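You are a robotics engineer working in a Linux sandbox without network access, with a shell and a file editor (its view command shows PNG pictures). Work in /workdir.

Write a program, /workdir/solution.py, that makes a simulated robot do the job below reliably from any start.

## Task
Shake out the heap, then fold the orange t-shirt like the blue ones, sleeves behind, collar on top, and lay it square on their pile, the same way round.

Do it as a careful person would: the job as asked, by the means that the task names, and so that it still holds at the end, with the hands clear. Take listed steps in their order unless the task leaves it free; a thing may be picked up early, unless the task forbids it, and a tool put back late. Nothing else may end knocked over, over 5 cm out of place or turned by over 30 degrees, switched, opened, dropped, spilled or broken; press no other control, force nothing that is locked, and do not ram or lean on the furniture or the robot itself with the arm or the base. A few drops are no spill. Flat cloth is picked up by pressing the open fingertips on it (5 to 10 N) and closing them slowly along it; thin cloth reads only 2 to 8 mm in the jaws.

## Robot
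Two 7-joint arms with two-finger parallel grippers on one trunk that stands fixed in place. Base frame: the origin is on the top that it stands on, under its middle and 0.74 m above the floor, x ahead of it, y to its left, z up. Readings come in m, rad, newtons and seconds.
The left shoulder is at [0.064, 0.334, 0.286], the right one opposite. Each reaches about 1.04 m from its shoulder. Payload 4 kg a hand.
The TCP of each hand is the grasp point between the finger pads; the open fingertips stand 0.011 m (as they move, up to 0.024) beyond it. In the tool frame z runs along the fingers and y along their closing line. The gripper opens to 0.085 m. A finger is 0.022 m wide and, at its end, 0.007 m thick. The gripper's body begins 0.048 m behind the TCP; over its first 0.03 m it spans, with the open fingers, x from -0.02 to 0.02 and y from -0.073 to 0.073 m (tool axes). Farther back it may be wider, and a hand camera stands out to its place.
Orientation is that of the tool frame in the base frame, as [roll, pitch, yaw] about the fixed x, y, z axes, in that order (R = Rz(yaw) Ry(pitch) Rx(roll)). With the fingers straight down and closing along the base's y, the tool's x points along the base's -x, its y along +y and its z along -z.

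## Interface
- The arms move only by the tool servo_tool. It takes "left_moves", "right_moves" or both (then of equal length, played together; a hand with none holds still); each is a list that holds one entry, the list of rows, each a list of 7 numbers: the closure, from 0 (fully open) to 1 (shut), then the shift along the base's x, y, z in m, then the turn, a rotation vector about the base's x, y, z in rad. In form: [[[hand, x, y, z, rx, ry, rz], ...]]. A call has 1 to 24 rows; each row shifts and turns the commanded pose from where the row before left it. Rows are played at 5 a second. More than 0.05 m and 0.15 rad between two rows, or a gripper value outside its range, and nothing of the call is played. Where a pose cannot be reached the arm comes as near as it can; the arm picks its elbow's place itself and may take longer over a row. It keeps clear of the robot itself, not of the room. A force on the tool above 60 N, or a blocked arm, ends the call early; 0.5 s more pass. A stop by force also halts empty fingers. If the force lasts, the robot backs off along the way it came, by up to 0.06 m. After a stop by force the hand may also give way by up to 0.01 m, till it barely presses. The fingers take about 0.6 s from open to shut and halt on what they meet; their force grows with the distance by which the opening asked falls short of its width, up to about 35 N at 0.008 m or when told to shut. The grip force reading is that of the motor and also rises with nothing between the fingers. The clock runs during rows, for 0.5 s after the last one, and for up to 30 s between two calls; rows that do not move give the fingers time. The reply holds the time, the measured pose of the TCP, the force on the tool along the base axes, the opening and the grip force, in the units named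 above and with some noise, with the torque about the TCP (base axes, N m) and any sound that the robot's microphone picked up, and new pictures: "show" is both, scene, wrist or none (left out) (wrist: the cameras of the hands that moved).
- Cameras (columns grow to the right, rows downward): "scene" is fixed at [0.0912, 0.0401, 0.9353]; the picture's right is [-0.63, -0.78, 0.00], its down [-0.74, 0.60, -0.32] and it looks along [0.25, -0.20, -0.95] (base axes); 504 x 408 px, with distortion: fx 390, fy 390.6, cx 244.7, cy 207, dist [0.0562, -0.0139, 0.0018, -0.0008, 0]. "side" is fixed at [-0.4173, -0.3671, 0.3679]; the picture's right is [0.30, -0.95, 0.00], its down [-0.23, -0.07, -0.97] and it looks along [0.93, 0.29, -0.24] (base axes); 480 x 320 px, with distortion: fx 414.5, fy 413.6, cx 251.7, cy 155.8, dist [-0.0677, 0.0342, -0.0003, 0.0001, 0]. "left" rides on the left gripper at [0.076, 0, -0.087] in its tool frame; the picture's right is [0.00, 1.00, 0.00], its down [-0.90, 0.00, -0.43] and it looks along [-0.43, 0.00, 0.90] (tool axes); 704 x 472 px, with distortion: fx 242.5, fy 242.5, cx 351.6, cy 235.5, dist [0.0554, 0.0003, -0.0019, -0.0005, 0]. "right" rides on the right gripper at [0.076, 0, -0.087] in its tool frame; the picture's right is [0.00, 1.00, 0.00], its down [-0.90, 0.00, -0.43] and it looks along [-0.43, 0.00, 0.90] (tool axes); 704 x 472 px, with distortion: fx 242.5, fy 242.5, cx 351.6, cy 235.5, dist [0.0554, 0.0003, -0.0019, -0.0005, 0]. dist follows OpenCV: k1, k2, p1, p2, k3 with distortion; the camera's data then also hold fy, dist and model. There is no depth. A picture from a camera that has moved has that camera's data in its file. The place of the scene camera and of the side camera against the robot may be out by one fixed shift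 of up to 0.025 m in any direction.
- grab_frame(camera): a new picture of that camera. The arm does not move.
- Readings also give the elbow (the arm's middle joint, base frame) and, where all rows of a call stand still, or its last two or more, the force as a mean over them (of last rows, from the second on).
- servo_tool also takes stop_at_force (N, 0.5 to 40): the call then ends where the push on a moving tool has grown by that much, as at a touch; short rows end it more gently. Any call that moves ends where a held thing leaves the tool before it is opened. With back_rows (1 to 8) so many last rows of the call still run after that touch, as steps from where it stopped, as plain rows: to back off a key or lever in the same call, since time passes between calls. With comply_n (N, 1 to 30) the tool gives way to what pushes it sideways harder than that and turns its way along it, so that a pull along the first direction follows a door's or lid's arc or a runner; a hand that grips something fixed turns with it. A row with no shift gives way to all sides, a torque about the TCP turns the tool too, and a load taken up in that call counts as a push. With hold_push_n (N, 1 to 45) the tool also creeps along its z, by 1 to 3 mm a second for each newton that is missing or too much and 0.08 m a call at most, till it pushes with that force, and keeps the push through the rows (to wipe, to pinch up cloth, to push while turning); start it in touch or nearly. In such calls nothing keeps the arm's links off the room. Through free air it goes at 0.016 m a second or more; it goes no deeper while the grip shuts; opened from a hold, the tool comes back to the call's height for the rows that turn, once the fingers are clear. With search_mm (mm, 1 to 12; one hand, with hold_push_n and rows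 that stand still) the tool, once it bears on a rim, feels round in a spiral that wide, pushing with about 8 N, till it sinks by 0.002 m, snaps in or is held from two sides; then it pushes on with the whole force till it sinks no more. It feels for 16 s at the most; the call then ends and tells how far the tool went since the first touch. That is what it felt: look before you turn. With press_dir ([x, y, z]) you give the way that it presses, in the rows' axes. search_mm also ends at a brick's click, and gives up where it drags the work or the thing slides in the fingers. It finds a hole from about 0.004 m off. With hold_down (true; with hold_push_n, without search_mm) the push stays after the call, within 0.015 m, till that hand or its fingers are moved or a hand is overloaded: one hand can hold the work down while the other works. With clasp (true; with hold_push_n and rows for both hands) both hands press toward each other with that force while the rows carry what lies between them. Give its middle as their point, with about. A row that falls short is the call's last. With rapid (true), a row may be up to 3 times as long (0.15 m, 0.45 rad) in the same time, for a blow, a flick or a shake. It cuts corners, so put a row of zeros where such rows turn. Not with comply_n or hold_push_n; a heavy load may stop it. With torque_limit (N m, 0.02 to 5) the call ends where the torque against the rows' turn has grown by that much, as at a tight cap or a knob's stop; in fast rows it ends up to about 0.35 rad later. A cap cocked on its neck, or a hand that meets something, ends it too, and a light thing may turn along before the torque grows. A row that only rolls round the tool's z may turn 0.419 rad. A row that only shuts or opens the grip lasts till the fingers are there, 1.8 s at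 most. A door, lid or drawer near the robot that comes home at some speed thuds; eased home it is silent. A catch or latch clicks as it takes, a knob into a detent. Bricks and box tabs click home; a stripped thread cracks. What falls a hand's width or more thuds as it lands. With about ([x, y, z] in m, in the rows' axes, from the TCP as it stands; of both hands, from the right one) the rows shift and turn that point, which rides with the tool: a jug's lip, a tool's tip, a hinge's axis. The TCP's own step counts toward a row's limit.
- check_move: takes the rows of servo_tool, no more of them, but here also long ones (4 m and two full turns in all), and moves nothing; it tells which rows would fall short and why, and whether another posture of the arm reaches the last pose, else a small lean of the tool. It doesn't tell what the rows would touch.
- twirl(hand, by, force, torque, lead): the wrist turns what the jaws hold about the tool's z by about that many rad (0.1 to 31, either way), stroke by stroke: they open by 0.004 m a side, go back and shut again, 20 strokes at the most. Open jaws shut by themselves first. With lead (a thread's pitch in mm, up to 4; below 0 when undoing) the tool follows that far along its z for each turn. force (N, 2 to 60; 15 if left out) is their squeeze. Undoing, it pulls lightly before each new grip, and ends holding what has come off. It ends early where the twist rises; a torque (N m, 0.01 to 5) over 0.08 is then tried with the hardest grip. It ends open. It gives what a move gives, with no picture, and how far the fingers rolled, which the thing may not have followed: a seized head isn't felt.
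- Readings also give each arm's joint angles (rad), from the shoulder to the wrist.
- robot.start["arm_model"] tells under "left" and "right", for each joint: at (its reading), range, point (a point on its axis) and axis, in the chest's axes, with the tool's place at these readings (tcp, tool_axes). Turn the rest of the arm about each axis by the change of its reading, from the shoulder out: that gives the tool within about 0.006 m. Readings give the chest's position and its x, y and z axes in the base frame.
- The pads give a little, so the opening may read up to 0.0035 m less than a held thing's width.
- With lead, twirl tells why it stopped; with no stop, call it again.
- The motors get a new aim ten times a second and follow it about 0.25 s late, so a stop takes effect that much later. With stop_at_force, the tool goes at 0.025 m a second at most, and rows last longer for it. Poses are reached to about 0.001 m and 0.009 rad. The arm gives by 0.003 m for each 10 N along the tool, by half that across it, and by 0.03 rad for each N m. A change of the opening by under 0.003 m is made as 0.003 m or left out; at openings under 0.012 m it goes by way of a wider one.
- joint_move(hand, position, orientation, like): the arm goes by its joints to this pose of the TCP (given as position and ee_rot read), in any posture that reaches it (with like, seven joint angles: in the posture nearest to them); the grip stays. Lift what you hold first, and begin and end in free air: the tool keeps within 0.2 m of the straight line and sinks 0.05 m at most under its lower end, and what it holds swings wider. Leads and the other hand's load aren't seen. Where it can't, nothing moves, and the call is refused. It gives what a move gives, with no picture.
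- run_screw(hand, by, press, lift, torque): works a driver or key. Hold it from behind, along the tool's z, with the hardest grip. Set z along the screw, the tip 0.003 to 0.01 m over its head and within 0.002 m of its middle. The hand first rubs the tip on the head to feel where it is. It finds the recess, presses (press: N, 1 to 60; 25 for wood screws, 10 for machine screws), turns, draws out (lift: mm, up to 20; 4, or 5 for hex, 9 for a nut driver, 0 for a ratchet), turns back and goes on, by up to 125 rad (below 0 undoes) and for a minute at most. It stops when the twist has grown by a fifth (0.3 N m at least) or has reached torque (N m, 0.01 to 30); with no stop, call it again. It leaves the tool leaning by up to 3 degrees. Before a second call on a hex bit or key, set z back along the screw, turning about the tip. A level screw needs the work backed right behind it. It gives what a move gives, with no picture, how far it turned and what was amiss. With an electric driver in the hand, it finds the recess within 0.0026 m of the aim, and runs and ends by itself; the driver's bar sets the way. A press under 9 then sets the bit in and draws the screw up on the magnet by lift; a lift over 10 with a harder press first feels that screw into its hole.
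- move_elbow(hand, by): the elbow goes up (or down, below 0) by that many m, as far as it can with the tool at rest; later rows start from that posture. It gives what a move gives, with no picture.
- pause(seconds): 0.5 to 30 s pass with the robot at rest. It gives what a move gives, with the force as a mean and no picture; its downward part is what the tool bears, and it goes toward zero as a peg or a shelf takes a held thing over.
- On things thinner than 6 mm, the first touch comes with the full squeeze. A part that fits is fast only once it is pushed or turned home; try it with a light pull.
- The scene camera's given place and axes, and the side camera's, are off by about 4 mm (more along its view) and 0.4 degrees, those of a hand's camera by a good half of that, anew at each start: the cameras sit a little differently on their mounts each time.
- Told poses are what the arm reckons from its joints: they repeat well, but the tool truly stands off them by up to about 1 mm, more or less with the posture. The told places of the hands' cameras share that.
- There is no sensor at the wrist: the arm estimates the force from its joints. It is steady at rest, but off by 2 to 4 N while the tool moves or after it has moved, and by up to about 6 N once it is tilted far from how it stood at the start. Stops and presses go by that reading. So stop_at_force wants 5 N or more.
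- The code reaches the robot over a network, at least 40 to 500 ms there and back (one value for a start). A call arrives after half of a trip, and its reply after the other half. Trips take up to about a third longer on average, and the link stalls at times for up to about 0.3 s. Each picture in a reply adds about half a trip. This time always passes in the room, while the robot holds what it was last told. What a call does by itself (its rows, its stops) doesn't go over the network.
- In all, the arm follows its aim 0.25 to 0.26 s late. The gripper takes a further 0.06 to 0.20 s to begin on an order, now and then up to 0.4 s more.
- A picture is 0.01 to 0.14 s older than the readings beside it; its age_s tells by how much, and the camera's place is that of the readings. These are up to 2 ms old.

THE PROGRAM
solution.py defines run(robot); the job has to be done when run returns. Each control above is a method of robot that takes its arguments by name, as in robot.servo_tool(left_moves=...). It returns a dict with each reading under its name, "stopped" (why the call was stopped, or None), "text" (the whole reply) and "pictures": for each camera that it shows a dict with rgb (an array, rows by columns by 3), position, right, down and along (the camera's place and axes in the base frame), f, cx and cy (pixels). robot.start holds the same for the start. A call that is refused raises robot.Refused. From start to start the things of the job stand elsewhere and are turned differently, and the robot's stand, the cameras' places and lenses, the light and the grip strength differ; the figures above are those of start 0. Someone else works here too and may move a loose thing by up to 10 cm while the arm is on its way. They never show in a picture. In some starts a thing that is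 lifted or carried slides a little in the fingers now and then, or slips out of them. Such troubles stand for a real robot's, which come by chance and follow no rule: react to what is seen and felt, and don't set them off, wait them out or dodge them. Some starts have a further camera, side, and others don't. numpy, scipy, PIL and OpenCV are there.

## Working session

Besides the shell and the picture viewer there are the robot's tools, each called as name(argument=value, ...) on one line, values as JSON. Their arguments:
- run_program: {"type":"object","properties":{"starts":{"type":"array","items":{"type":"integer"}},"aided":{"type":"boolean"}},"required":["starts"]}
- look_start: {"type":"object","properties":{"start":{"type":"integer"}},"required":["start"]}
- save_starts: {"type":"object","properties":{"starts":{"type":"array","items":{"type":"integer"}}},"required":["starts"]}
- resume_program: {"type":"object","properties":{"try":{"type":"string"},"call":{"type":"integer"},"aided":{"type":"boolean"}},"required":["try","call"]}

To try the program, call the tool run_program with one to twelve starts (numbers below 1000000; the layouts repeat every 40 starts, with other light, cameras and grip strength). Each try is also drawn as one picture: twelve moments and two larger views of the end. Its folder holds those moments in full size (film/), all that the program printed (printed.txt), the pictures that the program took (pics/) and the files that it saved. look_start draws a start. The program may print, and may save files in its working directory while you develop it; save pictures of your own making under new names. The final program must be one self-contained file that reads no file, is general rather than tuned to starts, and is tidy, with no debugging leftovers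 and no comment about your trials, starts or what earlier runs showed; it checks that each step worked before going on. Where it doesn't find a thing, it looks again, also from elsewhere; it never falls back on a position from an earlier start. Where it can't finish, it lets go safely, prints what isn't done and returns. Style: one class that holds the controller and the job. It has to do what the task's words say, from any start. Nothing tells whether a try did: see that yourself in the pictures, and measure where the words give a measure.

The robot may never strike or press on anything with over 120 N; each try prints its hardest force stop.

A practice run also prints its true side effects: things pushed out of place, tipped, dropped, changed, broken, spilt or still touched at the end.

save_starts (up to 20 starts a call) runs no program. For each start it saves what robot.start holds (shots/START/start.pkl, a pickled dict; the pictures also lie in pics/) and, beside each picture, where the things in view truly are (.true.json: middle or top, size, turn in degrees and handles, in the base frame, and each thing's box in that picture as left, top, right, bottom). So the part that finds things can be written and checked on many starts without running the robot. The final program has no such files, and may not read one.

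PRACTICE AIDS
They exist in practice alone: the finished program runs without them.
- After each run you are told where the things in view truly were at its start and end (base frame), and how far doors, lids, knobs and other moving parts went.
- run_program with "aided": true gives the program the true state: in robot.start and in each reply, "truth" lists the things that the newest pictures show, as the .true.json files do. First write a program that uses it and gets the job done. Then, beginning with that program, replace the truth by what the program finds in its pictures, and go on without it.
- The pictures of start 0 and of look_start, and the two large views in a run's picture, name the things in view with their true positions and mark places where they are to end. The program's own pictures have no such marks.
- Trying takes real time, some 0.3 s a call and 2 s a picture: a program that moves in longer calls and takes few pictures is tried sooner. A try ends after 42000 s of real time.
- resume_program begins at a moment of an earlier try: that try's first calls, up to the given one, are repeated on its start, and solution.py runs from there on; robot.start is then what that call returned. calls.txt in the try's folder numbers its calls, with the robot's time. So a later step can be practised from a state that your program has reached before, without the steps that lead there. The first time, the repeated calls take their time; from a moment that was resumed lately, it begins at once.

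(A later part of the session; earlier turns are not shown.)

```bash
cd /workdir; cat dev/p/4_plan.py; cat dev/p/5_hand.py
```

```text
    # Planning

    def footing(self, points):
        """A penalty for fingertips at the table's edge, at the pile's edge or by the stand."""
        from_pile = self.pile_distance(points)
        return (excess(0.008 - lookup(self.edge_distance, points), 0.005)
                + excess(np.minimum(0.02 - from_pile, from_pile + 0.018), 0.002)
                + excess(0.07 - lookup(UPRIGHT_DISTANCE, points), 0.005))

    def clutter(self, points):
        """A penalty for cloth that would not lie on free table, a slight one if only just."""
        gaps = np.array([lookup(self.edge_distance, points), points[..., 0] + 0.04,
                         np.maximum(self.pile_distance(points), -0.05),
                         1.5 * (lookup(UPRIGHT_DISTANCE, points) - 0.058)])
        return (excess(0.018 - gaps, 0.012) + excess(0.11 - gaps, 0.09)).sum(0)

    @staticmethod
    def sweep(spot, grasps):
        """From the point of a pinch to the middle of the open jaws."""
        across = left_of(towards(grasps[..., YAW]))
        outward = np.sign(across @ towards(spot.out))[..., None] * across
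        return outward * spot.at_edge * spot.gap / 2

    def grasps(self, hand, spot):
        """Poses in which a hand can end a pinch, the best few either way round, and costs."""
        turn, tilt, shift, flip = np.array(list(itertools.product(
            np.linspace(-1, 1, 7) * (0.3 if spot.at_edge else 0.9), np.linspace(-0.48, 0.48, 9),
            (0, 0.012, 0.026), (0, np.pi)))).T
        arm = heading(spot.point - SHOULDER[hand][XY])
        yaw = arm + wrap(spot.out + spot.at_edge * np.pi / 2 + turn + flip - arm)
        points = spot.point - shift[:, None] * towards(spot.out)
        lean = towards(yaw) * tilt[:, None]
        z = self.ground(points) + 0.0255 * np.cos(tilt) + 0.008 * abs(tilt)
        poses = moved(np.zeros((len(yaw), 7)), points + 0.022 * lean, z, yaw, lean)
        middle, jaw = points + self.sweep(spot, poses), left_of(towards(yaw)) * spot.gap / 2
        costs = (self.strain(hand, poses) + 12 * tilt ** 2 + (shift / 0.012) ** 2
                 + (15 if spot.at_edge else 3) * turn ** 2
                 + self.footing(middle + jaw) + self.footing(middle - jaw)
                 + 200 * (self.ground(middle + jaw) != self.ground(middle - jaw)))
        best = [np.argsort(np.where(flip == way, costs, np.inf))[:16] for way in (0, np.pi)]
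        return [(poses[chosen], costs[chosen]) for chosen in best]

    def grasp_choices(self, spots):
        """The best grasps of the hands on their spots, for each way round of the hands."""
        options = [self.grasps(hand, spots[hand]) if hand in spots
                   else [(self.parked(hand)[None], np.zeros(1))] for hand in HANDS]
        for (left, left_costs), (right, right_costs) in itertools.product(*options):
            costs = left_costs[:, None] + right_costs + self.crowding(left, right)
            first, second = np.unravel_index(costs.argmin(), costs.shape)
            yield costs.min(), {"left": left[first], "right": right[second]}

    def plan(self, spots, choices, ways):
        """Choose hands and grasps for spots, and the best of some choices of what follows.

        `choices(hands)` lists costs and choices; `ways(spots, grasps, choice)` gives the
        hands' ways for one of them.
        """
        options = []
        for hands in itertools.permutations(HANDS, len(spots)):
            taken = dict(zip(hands, spots))
            options += [(cost + extra, taken, grasps, choice)
                        for cost, grasps in self.grasp_choices(taken)
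                        for extra, choice in choices(hands)]
        best = Plan(IMPOSSIBLE, None, None, None)
        for cost, taken, grasps, choice in sorted(options, key=lambda option: option[0])[:40]:
            if cost < best.cost - 0.5:
                cost += self.route(ways(taken, grasps, choice), grasps)[0]
                if cost < best.cost:
                    best = Plan(cost, taken, grasps, choice)
        return best

    def lay_places(self, hold, hands):
        """The best few lays with their costs, the first hand holding the first point."""
        if (hold, hands) in self.places:
            return self.places[hold, hands]
        ends = GRID[::8, ::8][(self.edge_distance[::8, ::8] > 0.02) & (GRID[::8, ::8, 0] > 0.04)]
        index, angle, sides = (part.ravel() for part in np.meshgrid(
            np.arange(len(ends)), np.radians(np.arange(0, 360, 7.5)), np.arange(len(hold.sides))))
        side, costs = np.array(hold.sides, float)[sides].T
        end, drag = ends[index], towards(angle)

        def at(x, y):
            return place(end, drag, np.c_[x * side, np.full(len(side), y)])

        def reach(level, places):
            cost = sum(lookup(self.ease[hand][level], places[hand]) for hand in places)
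            if level == 0:
                cost += sum(np.minimum(self.footing(point), 30) for point in places.values())
            return cost + (tangle(places["left"], places["right"]) if len(places) == 2 else 0)

        clutter = self.clutter(GRID)
        for half, front, rear, weight in hold.boxes:
            for x, y in itertools.product(np.linspace(-half, half, int(half / 0.025) + 2),
                                          np.linspace(front, rear, int((front - rear) / 0.05) + 2)):
                costs += weight * lookup(clutter, at(x, y))
            keep = costs < costs.min() + 60
            end, drag, side, costs = end[keep], drag[keep], side[keep], costs[keep]
        for points in hold.pinches + hold.handed:
            pair = at(*points[0]), at(*points[1])
            orders = (pair, pair[::-1]) if points in hold.pinches else (pair,)
            costs += np.min([reach(0, dict(zip(HANDS, order))) for order in orders], 0)
        effort = sum(reach(level, {hand: at(x * hold.span, -back)
                                   for hand, x in zip(hands, (-0.5, 0.5))}) / 2
                     for level, back in ((2, hold.drop + 0.02), (1, hold.drop / 2), (0, 0)))
        totals, found = costs + effort, []
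        for _ in range(6):
            best = totals.argmin()
            found.append((costs[best], Lay(end[best], drag[best], side[best])))
            similar = norm(end - end[best], axis=1) + 0.2 * norm(drag - drag[best], axis=1) < 0.06
            totals[similar & (side == side[best])] = np.inf
        self.places[hold, hands] = found
        return found

    @staticmethod
    def hang_poses(spots, grasps, lay, span, splay, path):
        """Poses along a lay, whose path lists the distance back, the height and the pitch.

        The hands turn so that what they hold points outward, and ahead by `splay`; without
        it they turn with the line between them.
        """
        back, z, pitch = np.array(path).T
        ways = {}
        for hand, x in zip(spots, (-lay.side, lay.side)):
            grasp = grasps[hand]
            points = place(lay.end, lay.drag, np.c_[np.full(len(back), x * span / 2), -back])
            if len(spots) == 2:
                line = SIDE[hand] * (grasp[XY] - grasps[OTHER[hand]][XY])
                turn = bearing(-x * SIDE[hand] * left_of(lay.drag)) - bearing(line)
            else:
                turn = np.diff(heading(np.array([grasp[XY], lay.end]) - SHOULDER[hand][XY]))[0]
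            if splay is not None:
                out = heading(lay.drag) - x * (np.pi / 2 - splay)
                turn += np.clip(wrap(out - spots[hand].out - turn), -1.2, 1.2)
            arm = heading(points - SHOULDER[hand][XY])
            yaw = np.clip(grasp[YAW] + turn, arm - YAW_RANGE + 0.3, arm + YAW_RANGE - 0.3)
            ways[hand] = moved(np.zeros((len(back), 7)), points, z, yaw, pitch[:, None] * lay.drag)
        return ways

    @staticmethod
    def carry(starts, goals):
        """Ways that lift what the hands hold and turn it about its middle to new poses."""
        shares, rises = np.array([(0, 0.12), (0.1, 0.5), (0.3, 0.85), (0.55, 1), (0.8, 1), (1, 1)]).T
        middles = np.array([np.mean([poses[hand][XY] for hand in goals], 0)
                            for poses in (starts, goals)])
        ways = {}
        for hand, goal in goals.items():
            start = starts[hand]
            arms = SIDE[hand] * (np.array([start[XY], goal[XY]]) - middles)
            arms = (np.interp(shares, (0, 1), norm(arms, axis=1))[:, None]
                    * towards(np.interp(shares, (0, 1), bearing(arms))))
            ways[hand] = moved(start + shares[:, None] * (goal - start),
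                               middles[0] + shares[:, None] * (middles[1] - middles[0])
                               + SIDE[hand] * arms, start[Z] + rises * (goal[Z] - start[Z]))
        return ways

    # Handling the cloth

    def approach(self, goals):
        """Bring hands over their goals, squaring the elbows while the hands are still apart."""
        poses = {hand: self.parked(hand) for hand in HANDS}
        for hand, goal in goals.items():
            aside = (0, 0.05 * SIDE[hand] * (len(goals) - 1))
            poses[hand] = moved(goal, goal[XY] + aside, 0.19)
        self.travel(poses, fixed_end=False)
        for hand in goals:
            self.square_elbow(hand)
        self.move({hand: [moved(goal, z=goal[Z] + 0.1)] for hand, goal in goals.items()})

    def touch_down(self, goals):
        """Lower open hands to their goals, or till they bear on something."""
        goals = dict(goals)
        while goals and self.play({hand: [goal] for hand, goal in goals.items()},
                                  step=0.02, stop_at_force=12):
            del goals[max(goals, key=lambda hand: self.reading[hand + "_force"][2])]

    def pinch(self, cloth, plan):
        """Press the open fingertips on the cloth and close them along it."""
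        if plan.spots is None:
            raise Setback("the shirt lies out of reach")
        spots, grasps = dict(plan.spots), dict(plan.grasps)
        for attempt in range(3):
            starts = {}
            for hand, spot in spots.items():
                grasp = grasps[hand]
                rise = (fingertip(spot.gap) + 0.002 - 0.0255) * np.cos(norm(grasp[LEAN]))
                starts[hand] = moved(grasp, grasp[XY] + self.sweep(spot, grasp), grasp[Z] + rise,
                                     gap=spot.gap)
            if attempt == 0:
                self.approach(starts)
                if not all(self.still_there(cloth, hand, spots[hand].point) for hand in spots):
                    raise Setback("the shirt or the pile has been moved")
            self.move({hand: [moved(start, z=start[Z] + 0.045)] for hand, start in starts.items()})
            self.touch_down(starts)
            self.move({hand: self.closing(starts[hand], grasps[hand], self.at[hand][Z])
                       for hand in spots})
            spots = {hand: spot._replace(gap=spot.gap + 0.012)
                     for hand, spot in spots.items() if not self.holds(hand)}
            if not spots:
                return
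            self.move({hand: [moved(self.at[hand], z=self.at[hand][Z] + rise, gap=spot.gap)
                              for rise in (0.01, 0.02, 0.045)] for hand, spot in spots.items()})
            for hand, spot in spots.items():
                grasps[hand] = moved(grasps[hand], grasps[hand][XY] - 0.01 * towards(spot.out))
        raise Setback("the fingers found no cloth")

    @staticmethod
    def closing(start, grasp, z):
        """The way of a pinch. The hand rises as the closing fingers grow longer.

        It sways a little, because rows that only work the grip last much longer.
        """
        shares = np.array([0.2, 0.4, 0.6, 0.8, 1, 1, 1])
        way = start + shares[:, None] * (grasp - start)
        way[:5, XY] += 0.0008 * np.outer((-1, 1, -1, 1, -1), towards(grasp[YAW]))
        return moved(way, z=z + np.sqrt(shares) * (grasp[Z] - start[Z]))

    def release(self, hands, away, gap=0.036):
        """Open the hands a little and draw them off the cloth."""
        steps = ((0, 0.0015, 1 / 3), (0, 0.003, 2 / 3), (0, 0.0045, 1), (0.3, 0.01, 1),
                 (0.6, 0.017, 1), (1, 0.06, 1), (1, 0.1, 1))
        self.play({hand: [moved(self.at[hand], self.at[hand][XY] + share * away,
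                                self.at[hand][Z] + rise, gap=opening * gap)
                          for share, rise, opening in steps] for hand in hands})

    def follow(self, ways, **options):
        """Take what the hands hold along their ways, and over the pile where they cross it."""
        ways = self.rows_along(self.route(ways)[1], **options)
        for way in ways.values():
            floor = np.interp(self.pile_distance(way[:, XY]), (0.03, 0.065), (PILE_HEIGHT + 0.032, 0))
            way[:, Z] = np.maximum(way[:, Z], floor)
        self.move({hand: way[1:] for hand, way in ways.items()})

    def stretch(self, limit):
        """Part the hands till the cloth between them is just taut. Returns their distance."""
        while True:
            line = self.at["left"][XY] - self.at["right"][XY]
            forces = np.subtract(self.reading["right_force"], self.reading["left_force"])
            slack = 3.5 - forces[XY] @ unit(line) / 2
            widen = min(0.012 if slack > 0 else slack / 600, limit - norm(line))
            if abs(widen) > 0.003:
                self.move({hand: [moved(here, here[XY] + SIDE[hand] * unit(line) * widen / 2)]
                           for hand, here in self.at.items()})
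            if widen < 0.012:
                return norm(self.at["left"][XY] - self.at["right"][XY])

    def shake(self, hands):
        self.move({hand: [moved(self.at[hand], z=self.at[hand][Z] + rise)
                          for rise in (0.05, -0.06, 0.05, -0.06, 0)] for hand in hands},
                  step=0.13)

    @staticmethod
    def drag_path(drop):
        return [(drop + 0.02, drop + 0.08, 0), (drop - 0.08, drop - 0.03, 0),
                (drop / 2 - 0.02, drop / 2 + 0.015, 0.1), (0.04, 0.06, 0.3), (0, 0.032, 0.3)]

    def plan_lay(self, hold, spots):
        def ways(spots, grasps, lay):
            down = self.hang_poses(spots, grasps, lay, hold.span, hold.splay,
                                   self.drag_path(hold.drop))
            up = self.carry(grasps, {hand: way[0] for hand, way in down.items()})
            return {hand: np.vstack([up[hand][1::2], down[hand][1:]]) for hand in spots}

        return self.plan(spots, lambda hands: self.lay_places(hold, hands), ways)

    def lay(self, cloth, hold, plan):
        """Pick the shirt up, shake it out and drag it down. Returns where the hands let go."""
        self.pinch(cloth, plan)
        hands, lay, path = list(plan.spots), plan.choice, self.drag_path(hold.drop)
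        span = norm(self.at[hands[0]][XY] - self.at[hands[-1]][XY])
        span = min(span, hold.span + 0.03)
        hung = self.hang_poses(plan.spots, plan.grasps, lay, span, hold.splay, path)
        self.follow(self.carry(self.at, {hand: way[0] for hand, way in hung.items()}))
        if len(hands) == 2:
            span = self.stretch(hold.span + 0.04)
        self.shake(hands)
        down = self.hang_poses(plan.spots, plan.grasps, lay, span, hold.splay, path[1:])
        self.follow(down)
        self.release(hands, 0.012 * lay.drag)
        return [down[hand][-1, XY] for hand in hands]

    def look_at_lay(self, hold, lay):
        outline = [(x, y) for x in (-hold.span / 2, hold.span / 2) for y in (0.02, -hold.drop)]
        return self.look(place(lay.end, lay.drag, outline))

    def let_go(self):
        """Bring down whatever the hands still hold, and open them."""
        hands = [hand for hand in HANDS if self.holds(hand)]
        empty = [hand for hand in HANDS if hand not in hands]
        if empty:
            self.play({hand: [moved(self.at[hand], z=self.at[hand][Z] + rise, gap=0.05)
                              for rise in (0.01, 0.02, 0.05)] for hand in empty})
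        if hands:
            if len(hands) == 1 and self.at[hands[0]][Z] > 0.09:
                self.drag_down(hands[0])
            places = np.array([self.at[hand][XY] for hand in hands])
            z = 0.04 + PILE_HEIGHT * (self.pile_distance(places).min() < 0.04)
            self.play(self.route({hand: moved(np.tile(self.at[hand], (2, 1)), lean=(0, 0),
                                              z=[(self.at[hand][Z] + z) / 2, z])
                                  for hand in hands})[1])
            self.release(hands, np.zeros(2), gap=0.06)

    def drag_down(self, hand):
        """Lay the shirt that hangs from one hand out on free table."""
        try:
            self.travel({OTHER[hand]: self.parked(OTHER[hand])})
            lay = self.lay_places(BY_ONE_TIP, (hand,))[0][1]
            way = self.hang_poses({hand: None}, self.at, lay, 0, None,
                                  self.drag_path(BY_ONE_TIP.drop))[hand]
            self.follow({hand: np.vstack([self.carry(self.at, {hand: way[0]})[hand], way[1:]])})
            self.centre = lay.end - 0.2 * lay.drag
        except Setback:
            pass
```

```bash
cd /workdir; cat dev/p/6_job.py; cat dev/dbg.py; cat dev/build.py
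```

```text
    # Spreading the shirt

    @staticmethod
    def tip(cloth, point, inset=0.018, gap=0.05):
        near = cloth.points[norm(cloth.points - point, axis=1) < 0.06]
        out = unit(point - near.mean(0))
        return Spot(point - inset * out, heading(out), False, gap)

    def tips(self, cloth, origin):
        """The points of the shirt that stick out, those farthest from an origin first."""
        points = cloth.outline[cv2.convexHull(cloth.outline.astype(np.float32),
                                              returnPoints=False)[:, 0]]
        found = []
        for point in points[np.argsort(-norm(points - origin, axis=1))]:
            if all(norm(point - other) > 0.05 for other in found):
                found.append(point)
        return found

    def draw_out(self, cloth, held):
        """Hang the shirt from the point farthest from where it was held, and drag it out."""
        tips = self.tips(cloth, held)[:5]
        plans = []
        for tip in tips:
            plan = self.plan_lay(BY_ONE_TIP, [self.tip(cloth, tip, 0.016)])
            plans.append((plan.cost - 300 * norm(tip - held), plan))
            if plan.cost < 15:
                break
        plan = min(plans, key=lambda pair: pair[0])[1]
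        held, = self.lay(cloth, BY_ONE_TIP, plan)
        return self.look_at_lay(BY_ONE_TIP, plan.choice), held

    def shake_out(self):
        """Shake the heap out till it lies with one fold at most. Returns it and its shape.

        What hangs lowest from any point is a corner or a cuff, and what hangs lowest from
        that lies diagonally opposite.
        """
        cloth = self.look()
        held = cloth.points.mean(0)
        for count in range(8):
            cloth, held = self.draw_out(cloth, held)
            far = self.tips(cloth, held)[0]
            near = self.tips(cloth, far)[0]
            if count == 0 or norm(far - near) < 0.42 - 0.01 * count:
                continue
            plan = self.plan_lay(BY_THE_ENDS, [self.tip(cloth, point) for point in (near, far)])
            if plan.spots is None:
                continue
            held = self.lay(cloth, BY_THE_ENDS, plan)
            cloth = self.look_at_lay(BY_THE_ENDS, plan.choice)
            shape = self.recognise(cloth, plan.choice.drag)
            if shape.match > 0.86:
                return cloth, shape
            held = plan.choice.end + 0.3 * plan.choice.drag
        raise Setback("the shirt does not come open")

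    def find_hem(self, cloth, shape):
        """Lay the shirt down by its sleeves. Returns it and the hem's corners, its left first."""
        face_up = bool(shape.face_up)
        for attempt in range(3):
            has_cuffs, has_corners = (all(point is not None for point in points)
                                      for points in (shape.cuffs, shape.corners))
            if has_corners and (attempt or not has_cuffs):
                return cloth, shape.corners[::-1] if face_up else shape.corners
            if not has_cuffs:
                break
            cuffs = shape.cuffs[::-1] if face_up else shape.cuffs
            plan = self.plan_lay(BY_THE_SLEEVES, [self.tip(cloth, cuff, 0.022, 0.06)
                                                  for cuff in cuffs])
            self.lay(cloth, BY_THE_SLEEVES, plan)
            cloth = self.look_at_lay(BY_THE_SLEEVES, plan.choice)
            shape = self.recognise(cloth, plan.choice.drag)
            if shape.match < 0.86:
                break
            face_up = plan.choice.side < 0 if shape.face_up is None else shape.face_up
        raise Setback("the hem is not to be found")

    def hem_spots(self, cloth, corners):
        along = unit(corners[1] - corners[0])
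        out = left_of(along) * np.sign(left_of(along) @ (corners[0] - cloth.points.mean(0)))
        spots = []
        for corner, inward in zip(corners, (along, -along)):
            points = local(corner + 0.024 * inward, out, cloth.points)
            edge = points[(abs(points[:, 0]) < 0.008) & (abs(points[:, 1]) < 0.06), 1]
            depth = 0.026 - (edge.max() if len(edge) else 0)
            spots.append(Spot(corner + 0.024 * inward - depth * out, heading(out), True, 0.036))
        return spots

    def spread(self, cloth, corners):
        """Lay the shirt down by its hem till it is flat and face down, with room to fold."""
        for attempt in range(5):
            spots = self.hem_spots(cloth, corners)
            hold, plan = BY_THE_HEM, self.plan_lay(BY_THE_HEM, spots)
            if plan.cost > 40:
                detour = self.plan_lay(TO_CHANGE_HANDS, spots)
                if detour.cost + 30 * (attempt + 1) < plan.cost or plan.spots is None:
                    hold, plan = TO_CHANGE_HANDS, detour
            held = self.lay(cloth, hold, plan)
            lay = plan.choice
            cloth = self.look_at_lay(hold, lay)
            flat = self.fit_flat(cloth, -lay.drag)
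            face_up = area(cloth.star) > 0.001
            if hold == BY_THE_HEM and not face_up and self.is_flat(cloth, flat, attempt):
                return cloth, flat
            corners = [self.tip_near(cloth, point, unit(unit(point - lay.end) + lay.drag))
                       for point in held]
            if area(cloth.mask) < 0.09 or any(corner is None for corner in corners):
                break
            if face_up != (lay.side > 0):
                corners.reverse()
        raise Setback("the shirt does not lie flat")

    @staticmethod
    def is_flat(cloth, flat, leniency):
        x = local(flat.hem, flat.ahead, cloth.points)[:, 0]
        return flat.share > 0.92 - 0.03 * leniency and min(x.max(), -x.min()) > 0.172 - 0.01 * leniency

    # Folding

    def look_at_flat(self, flat, start=0.0):
        cloth = self.look(place(flat.hem, flat.ahead, [(0, start), (0, LENGTH)]))
        return cloth, local(flat.hem, flat.ahead, cloth.points)

    def edge_spot(self, flat, point, out, gap=0.036):
        """A spot at an edge, given in the flat shirt's axes."""
        return Spot(place(flat.hem, flat.ahead, point), heading(place(0, flat.ahead, out)), True, gap)

    def turn_over(self, cloth, spots, targets, bulge, z):
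        """Pinch spots and swing them through upright arcs to their targets."""
        def ways(taken, grasps, _):
            shares = np.linspace(0, 1, 9)[1:]
            result = {}
            for (hand, spot), target in zip(taken.items(), targets):
                grasp, line = grasps[hand], target - spot.point
                result[hand] = moved(
                    np.tile(grasp, (8, 1)),
                    grasp[XY] + np.outer(1 - np.cos(np.pi * shares), target - grasp[XY]) / 2,
                    grasp[Z] + (z - grasp[Z]) * shares + bulge * norm(line) * np.sin(np.pi * shares),
                    lean=np.outer(1 - shares, grasp[LEAN]) + 0.3 * np.outer(shares, unit(line)))
            return result

        plan = self.plan(spots, lambda hands: [(0, None)], ways)
        self.pinch(cloth, plan)
        self.follow(ways(plan.spots, self.at, None))
        self.release(plan.spots, 0.012 * unit(targets[0] - spots[0].point), gap=0.03)

    def fold_side(self, cloth, flat, side):
        """Fold in what lies beyond the fold line on one side. Returns the shirt."""
        for _ in range(3):
            x, y = (local(flat.hem, flat.ahead, cloth.points) * (side, 1)).T
            beyond = x > FOLD_LINE + 0.024
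            rows = []
            if np.sum(beyond & (y < 0.2)) > 10:
                rows.append(max(y[beyond].min(), -0.005) + 0.022)
            if np.sum(beyond & (y >= 0.2)) > 10:
                rows.append(y[np.argmax((x + 0.4 * y) * beyond * (y >= 0.2))] - 0.024)
            if not rows:
                return cloth
            points = np.array([(x[abs(y - row) < 0.008].max() - 0.026, row) for row in rows])
            points[:, 0] = np.maximum(points[:, 0], FOLD_LINE + 0.005)
            if len(rows) == 2 and rows[1] - rows[0] < 0.13:
                points = points[1:]
            targets = np.c_[2 * FOLD_LINE - points[:, 0], points[:, 1]] * (side, 1)
            self.turn_over(cloth, [self.edge_spot(flat, point * (side, 1), (side, 0))
                                   for point in points],
                           place(flat.hem, flat.ahead, targets), 0.35, 0.04)
            cloth, _ = self.look_at_flat(flat)
        raise Setback("a side does not stay folded")

    def fold_hem(self, cloth, flat):
        """Fold the hem up to the shoulders. Returns the shirt."""
        x, y = local(flat.hem, flat.ahead, cloth.points).T
        left, right = np.percentile(x[y < 0.08], (2, 98))
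        hem = np.median([y[abs(x - column) < 0.004].min()
                         for column in np.linspace(left + 0.03, right - 0.03, 7)])
        points = np.array([(left + 0.026, hem + 0.028), (right - 0.026, hem + 0.028)])
        targets = np.c_[points[:, 0] - points[:, 0].mean(), np.full(2, y.max() - 0.047)]
        self.turn_over(cloth, [self.edge_spot(flat, point, (0, -1), 0.04) for point in points],
                       place(flat.hem, flat.ahead, targets), 0.33, 0.048)
        cloth, points = self.look_at_flat(flat, LENGTH / 2)
        width, length = np.ptp(points, axis=0)
        if width > 0.235 or not 0.19 < length < 0.27:
            raise Setback("the folded shirt has the wrong size")
        return cloth

    # Stacking

    def stack(self, cloth, flat):
        """Take the folded shirt by its fold and turn it over on to the pile."""
        x, y = local(flat.hem, flat.ahead, cloth.points).T
        left, right = np.percentile(x[y < y.min() + 0.07], (2, 98))
        points = np.array([(column, y[abs(x - column) < 0.008].min() + 0.026)
                           for column in (left + 0.022, right - 0.022)])
        spots = [self.edge_spot(flat, point, (0, -1), 0.04) for point in points]
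        length, span = y.max() - points[:, 1].mean(), norm(points[0] - points[1]) + 0.004
        path = np.array([(length + 0.035, length + 0.075, 0), (length + 0.01, length + 0.015, 0),
                         (0.5 * length, 0.55 * length + 0.015, 0.1), (0.03, 0.055, 0.3),
                         (0, 0.04, 0.3)]) + (0, PILE_HEIGHT, 0)
        pile = self.pile
        lay = Lay(pile.centre - pile.collar * (length / 2 - 0.013), -pile.collar, 1)

        def ways(taken, grasps, _):
            down = self.hang_poses(taken, grasps, lay, span, None, path)
            lifted = {hand: moved(grasps[hand], grasps[hand][XY] + 0.6 * length * flat.ahead,
                                  path[0, 1]) for hand in taken}
            over = self.carry(lifted, {hand: way[0] for hand, way in down.items()})
            return {hand: np.vstack([
                moved(grasps[hand], z=0.06), (grasps[hand] + lifted[hand]) / 2, lifted[hand],
                over[hand][2:], down[hand]]) for hand in taken}

        plan = self.plan(spots, lambda hands: [(0, None)], ways)
        self.pinch(cloth, plan)
        self.follow(ways(plan.spots, self.at, None), step=0.035)
        self.release(HANDS, 0.015 * lay.drag, gap=0.04)

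    def check_stack(self):
        pile = self.pile
        corners = np.array([(-0.5, -0.5), (0.5, 0.5)]) * pile.size
        cloth = self.look(place(pile.centre, pile.collar, corners), PILE_HEIGHT + 0.008)
        points = local(pile.centre, pile.collar, cloth.points)
        edges = np.percentile(points, (1, 99), axis=0)
        if abs(edges - corners).max() > 0.022 or area(cloth.star) < 0.001:
            raise Setback("the shirt does not lie square on the pile")

    def do_job(self):
        if self.pile is None:
            self.survey()
        cloth, corners = self.find_hem(*self.shake_out())
        cloth, flat = self.spread(cloth, corners)
        for side in (1, -1):
            cloth = self.fold_side(cloth, flat, side)
        cloth = self.fold_hem(cloth, flat)
        self.find_pile(self.pile.centre)
        self.stack(cloth, flat)
        self.check_stack()

    def work(self):
        """Do the job, starting over after a setback for as long as there is time."""
        while True:
            try:
                self.do_job()
                break
            except Setback as setback:
                self.let_go()
                if self.reading["t"] > TIME_LIMIT:
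                    print(f"The shirt is not folded on the pile: {setback}.")
                    break
        self.play({hand: [moved(here, z=max(here[Z], 0.25))] for hand, here in self.at.items()})


def run(robot):
    ShirtFolder(robot).work()


import time, pickle, traceback
CAP = 6000
MOCK = False
class Stop(Exception): pass
class Spy:
    def __init__(s, robot, owner): s.robot, s.owner, s.start, s.Refused, s.n = robot, owner, robot.start, robot.Refused, 0
    def __getattr__(s, k):
        def call(**kw):
            s.n += 1
            r = getattr(s.robot, k)(**kw); o = s.owner
            o.hist.append((k, kw, {a: b for a, b in r.items() if a != "pictures"}))
            for t in r.get("truth") or []:
                if "orange" in t["name"]: o.truth = t
            if r.get("stopped"): o.log("    stopped:", r["stopped"][:90], [r[h + "_force"] for h in HANDS])
            if k == "joint_move": o.log("    joint_move", kw["hand"], np.round(kw["like"], 2), r[kw["hand"] + "_joint angles"])
            if k == "grab_frame": o.pic = r["pictures"][kw["camera"]]["rgb"]
            return r
        return call
def px(p): i = (np.asarray(p) - GRID[0, 0]) / CELL; return (int(699 - i[1]), int(499 - i[0]))
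class Dbg(ShirtFolder):
    def __init__(s, robot):
        s.f = open("log.txt", "w"); s.t0 = time.time(); s.hist = []; s.n = 0; s.truth = None; s.tag = "heap"; s.im = None; s.raw = robot
        super().__init__(Spy(robot, s))
    def log(s, *a): print(*a, file=s.f, flush=True)
    def say(s, tag):
        L = s.reading
        s.log(f"[{L['t']:.0f}s {time.time()-s.t0:.0f} #{s.robot.n}] {tag}", *[f"{h[0]} {np.round(L[h+'_position'],3).tolist()} F{L[h+'_force']} w{L[h+'_grip_width']}" for h in HANDS])
    def save(s, bgr, tag):
        s.n += 1; s.file = f"m{s.n:02d}_{tag}.png"; cv2.imwrite(s.file, bgr)
    def snap(s, tag):
        if MOCK: s.raw.shot(tag); s.save(s.raw.film[-1], "s" + tag); return
        cam = "side" if "side" in s.robot.start["pictures"] else "scene"
        s.save(s.robot.grab_frame(camera=cam)["pictures"][cam]["rgb"][..., ::-1], "s" + tag)
    def play(s, ways, **kw):
        goal = {h: np.array(w[-1]) for h, w in ways.items()}
        r = super().play(ways, **kw)
        for h in goal:
            m = s.measured(h); e = norm(m[XYZ] - goal[h][XYZ]); a = (rotation(m) * rotation(goal[h]).inv()).magnitude()
            if not r and (e > .007 or a > .08): s.log("    SHORT", h, round(e, 3), round(a, 2), goal[h].round(2), s.reading[h + "_joint angles"])
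        return r
    def route(s, ways, start=None, fixed_end=False):
        r = super().route(ways, start, fixed_end)
        if start is None and not fixed_end and r[0] > 12: s.log("    route cost", round(r[0], 1))
        return r
    def look(s, expected=None, height=None):
        c = super().look(expected, height); s.say("looked " + s.tag)
        s.im = c.view.rgb[::-1, ::-1, ::-1].copy(); s.save(s.im, s.tag); s.top = s.file
        t = s.truth
        if t: s.log("   truth", {k: np.round(t[k], 3).tolist() for k in ("own_corners", "neck", "lies_open", "top_z") if k in t}, "area", round(area(c.mask), 3), "star", round(area(c.star), 4))
        pickle.dump(s.hist, open("hist.pkl", "wb"))
        if time.time() - s.t0 > CAP: raise Stop
        return c
    def survey(s):
        super().survey(); s.say("surveyed"); s.log("   table", round(area(s.edge_distance > 0), 3))
        np.save("edge.npy", s.edge_distance.astype("f2"))
    def find_pile(s, near): super().find_pile(near); s.log("   pile", s.pile.centre.round(3), np.degrees(heading(s.pile.collar)).round(1), s.pile.size.round(3))
    def plan(s, spots, choices, ways):
        t = time.time(); p = super().plan(spots, choices, ways)
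        s.log(f"   plan {p.cost:.1f} ({time.time()-t:.1f}s)", [q.point.round(3).tolist() for q in spots], p.spots and {h[0]: p.grasps[h][:6].round(2).tolist() for h in p.spots}, p.choice and (p.choice.end.round(2).tolist(), int(np.degrees(heading(p.choice.drag))), int(p.choice.side)))
        return p
    def pinch(s, cloth, plan):
        if plan.spots and s.im is not None:
            for h, q in plan.spots.items():
                g = plan.grasps[h]; m = g[XY] + s.sweep(q, g); j = left_of(towards(g[YAW])) * q.gap / 2
                cv2.line(s.im, px(m - j), px(m + j), (0, 0, 255) if h == "left" else (255, 0, 0), 1)
            cv2.imwrite(s.top, s.im)
        super().pinch(cloth, plan); s.say("pinched")
    def still_there(s, cloth, hand, point):
        r = super().still_there(cloth, hand, point)
        if not r: s.save(s.view(hand).rgb[::-1, ::-1, ::-1], "moved")
        return r
    def stretch(s, limit):
        a = norm(s.at["left"][XY] - s.at["right"][XY]); r = super().stretch(limit); s.say(f"stretched {a:.3f} -> {r:.3f}"); return r
    def lay(s, cloth, hold, plan):
        s.tag = {BY_ONE_TIP: "rope", BY_THE_ENDS: "diam", BY_THE_SLEEVES: "sleeves", BY_THE_HEM: "flat", TO_CHANGE_HANDS: "swap"}.get(hold, "lay")
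        r = super().lay(cloth, hold, plan); s.say("laid"); return r
    def recognise(s, cloth, drag):
        r = super().recognise(cloth, drag); s.log("   shape", round(float(r.match), 2), r.face_up, [p is not None for p in r.corners + r.cuffs]); return r
    def fit_flat(s, cloth, collar):
        r = super().fit_flat(cloth, collar); x = local(r.hem, r.ahead, cloth.points)[:, 0]
        s.log("   flat", r.hem.round(3), np.degrees(heading(r.ahead)).round(1), round(r.share, 2), round(x.min(), 3), round(x.max(), 3)); return r
    def look_at_flat(s, flat, start=0.0):
        c, q = super().look_at_flat(flat, start); s.log("   extent", q.min(0).round(3), q.max(0).round(3)); return c, q
    def fold_side(s, *a): s.tag = "side"; return super().fold_side(*a)
    def fold_hem(s, *a): s.tag = "half"; return super().fold_hem(*a)
    def stack(s, *a): s.tag = "end"; return super().stack(*a)
    def release(s, *a, **k):
        if s.tag in ("end",): s.snap("down")
        return super().release(*a, **k)
    def check_stack(s):
        try: super().check_stack(); s.log("STACK OK")
        except Setback as e: s.log("STACK BAD", e)
        raise Stop
    def do_job(s):
        try: super().do_job()
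        except Setback as e: s.say("SETBACK " + str(e)[:80]); s.tag = "again"; raise
def run(robot):
    e = Dbg(robot)
    try: e.work()
    except Stop: pass
    except Exception: e.log(traceback.format_exc()); print("error")
    pickle.dump(e.hist, open("hist.pkl", "wb")); e.say("end")
import glob,sys
src=''.join(open(f).read() for f in sorted(glob.glob('/workdir/dev/p/[0-9]_*.py')))
open('/workdir/dev/core.py','w').write(src)
if len(sys.argv)>1:
    open('/workdir/solution.py','w').write(src+(open('/workdir/dev/'+sys.argv[1]+'.py').read() if sys.argv[1]!='final' else ''))
```

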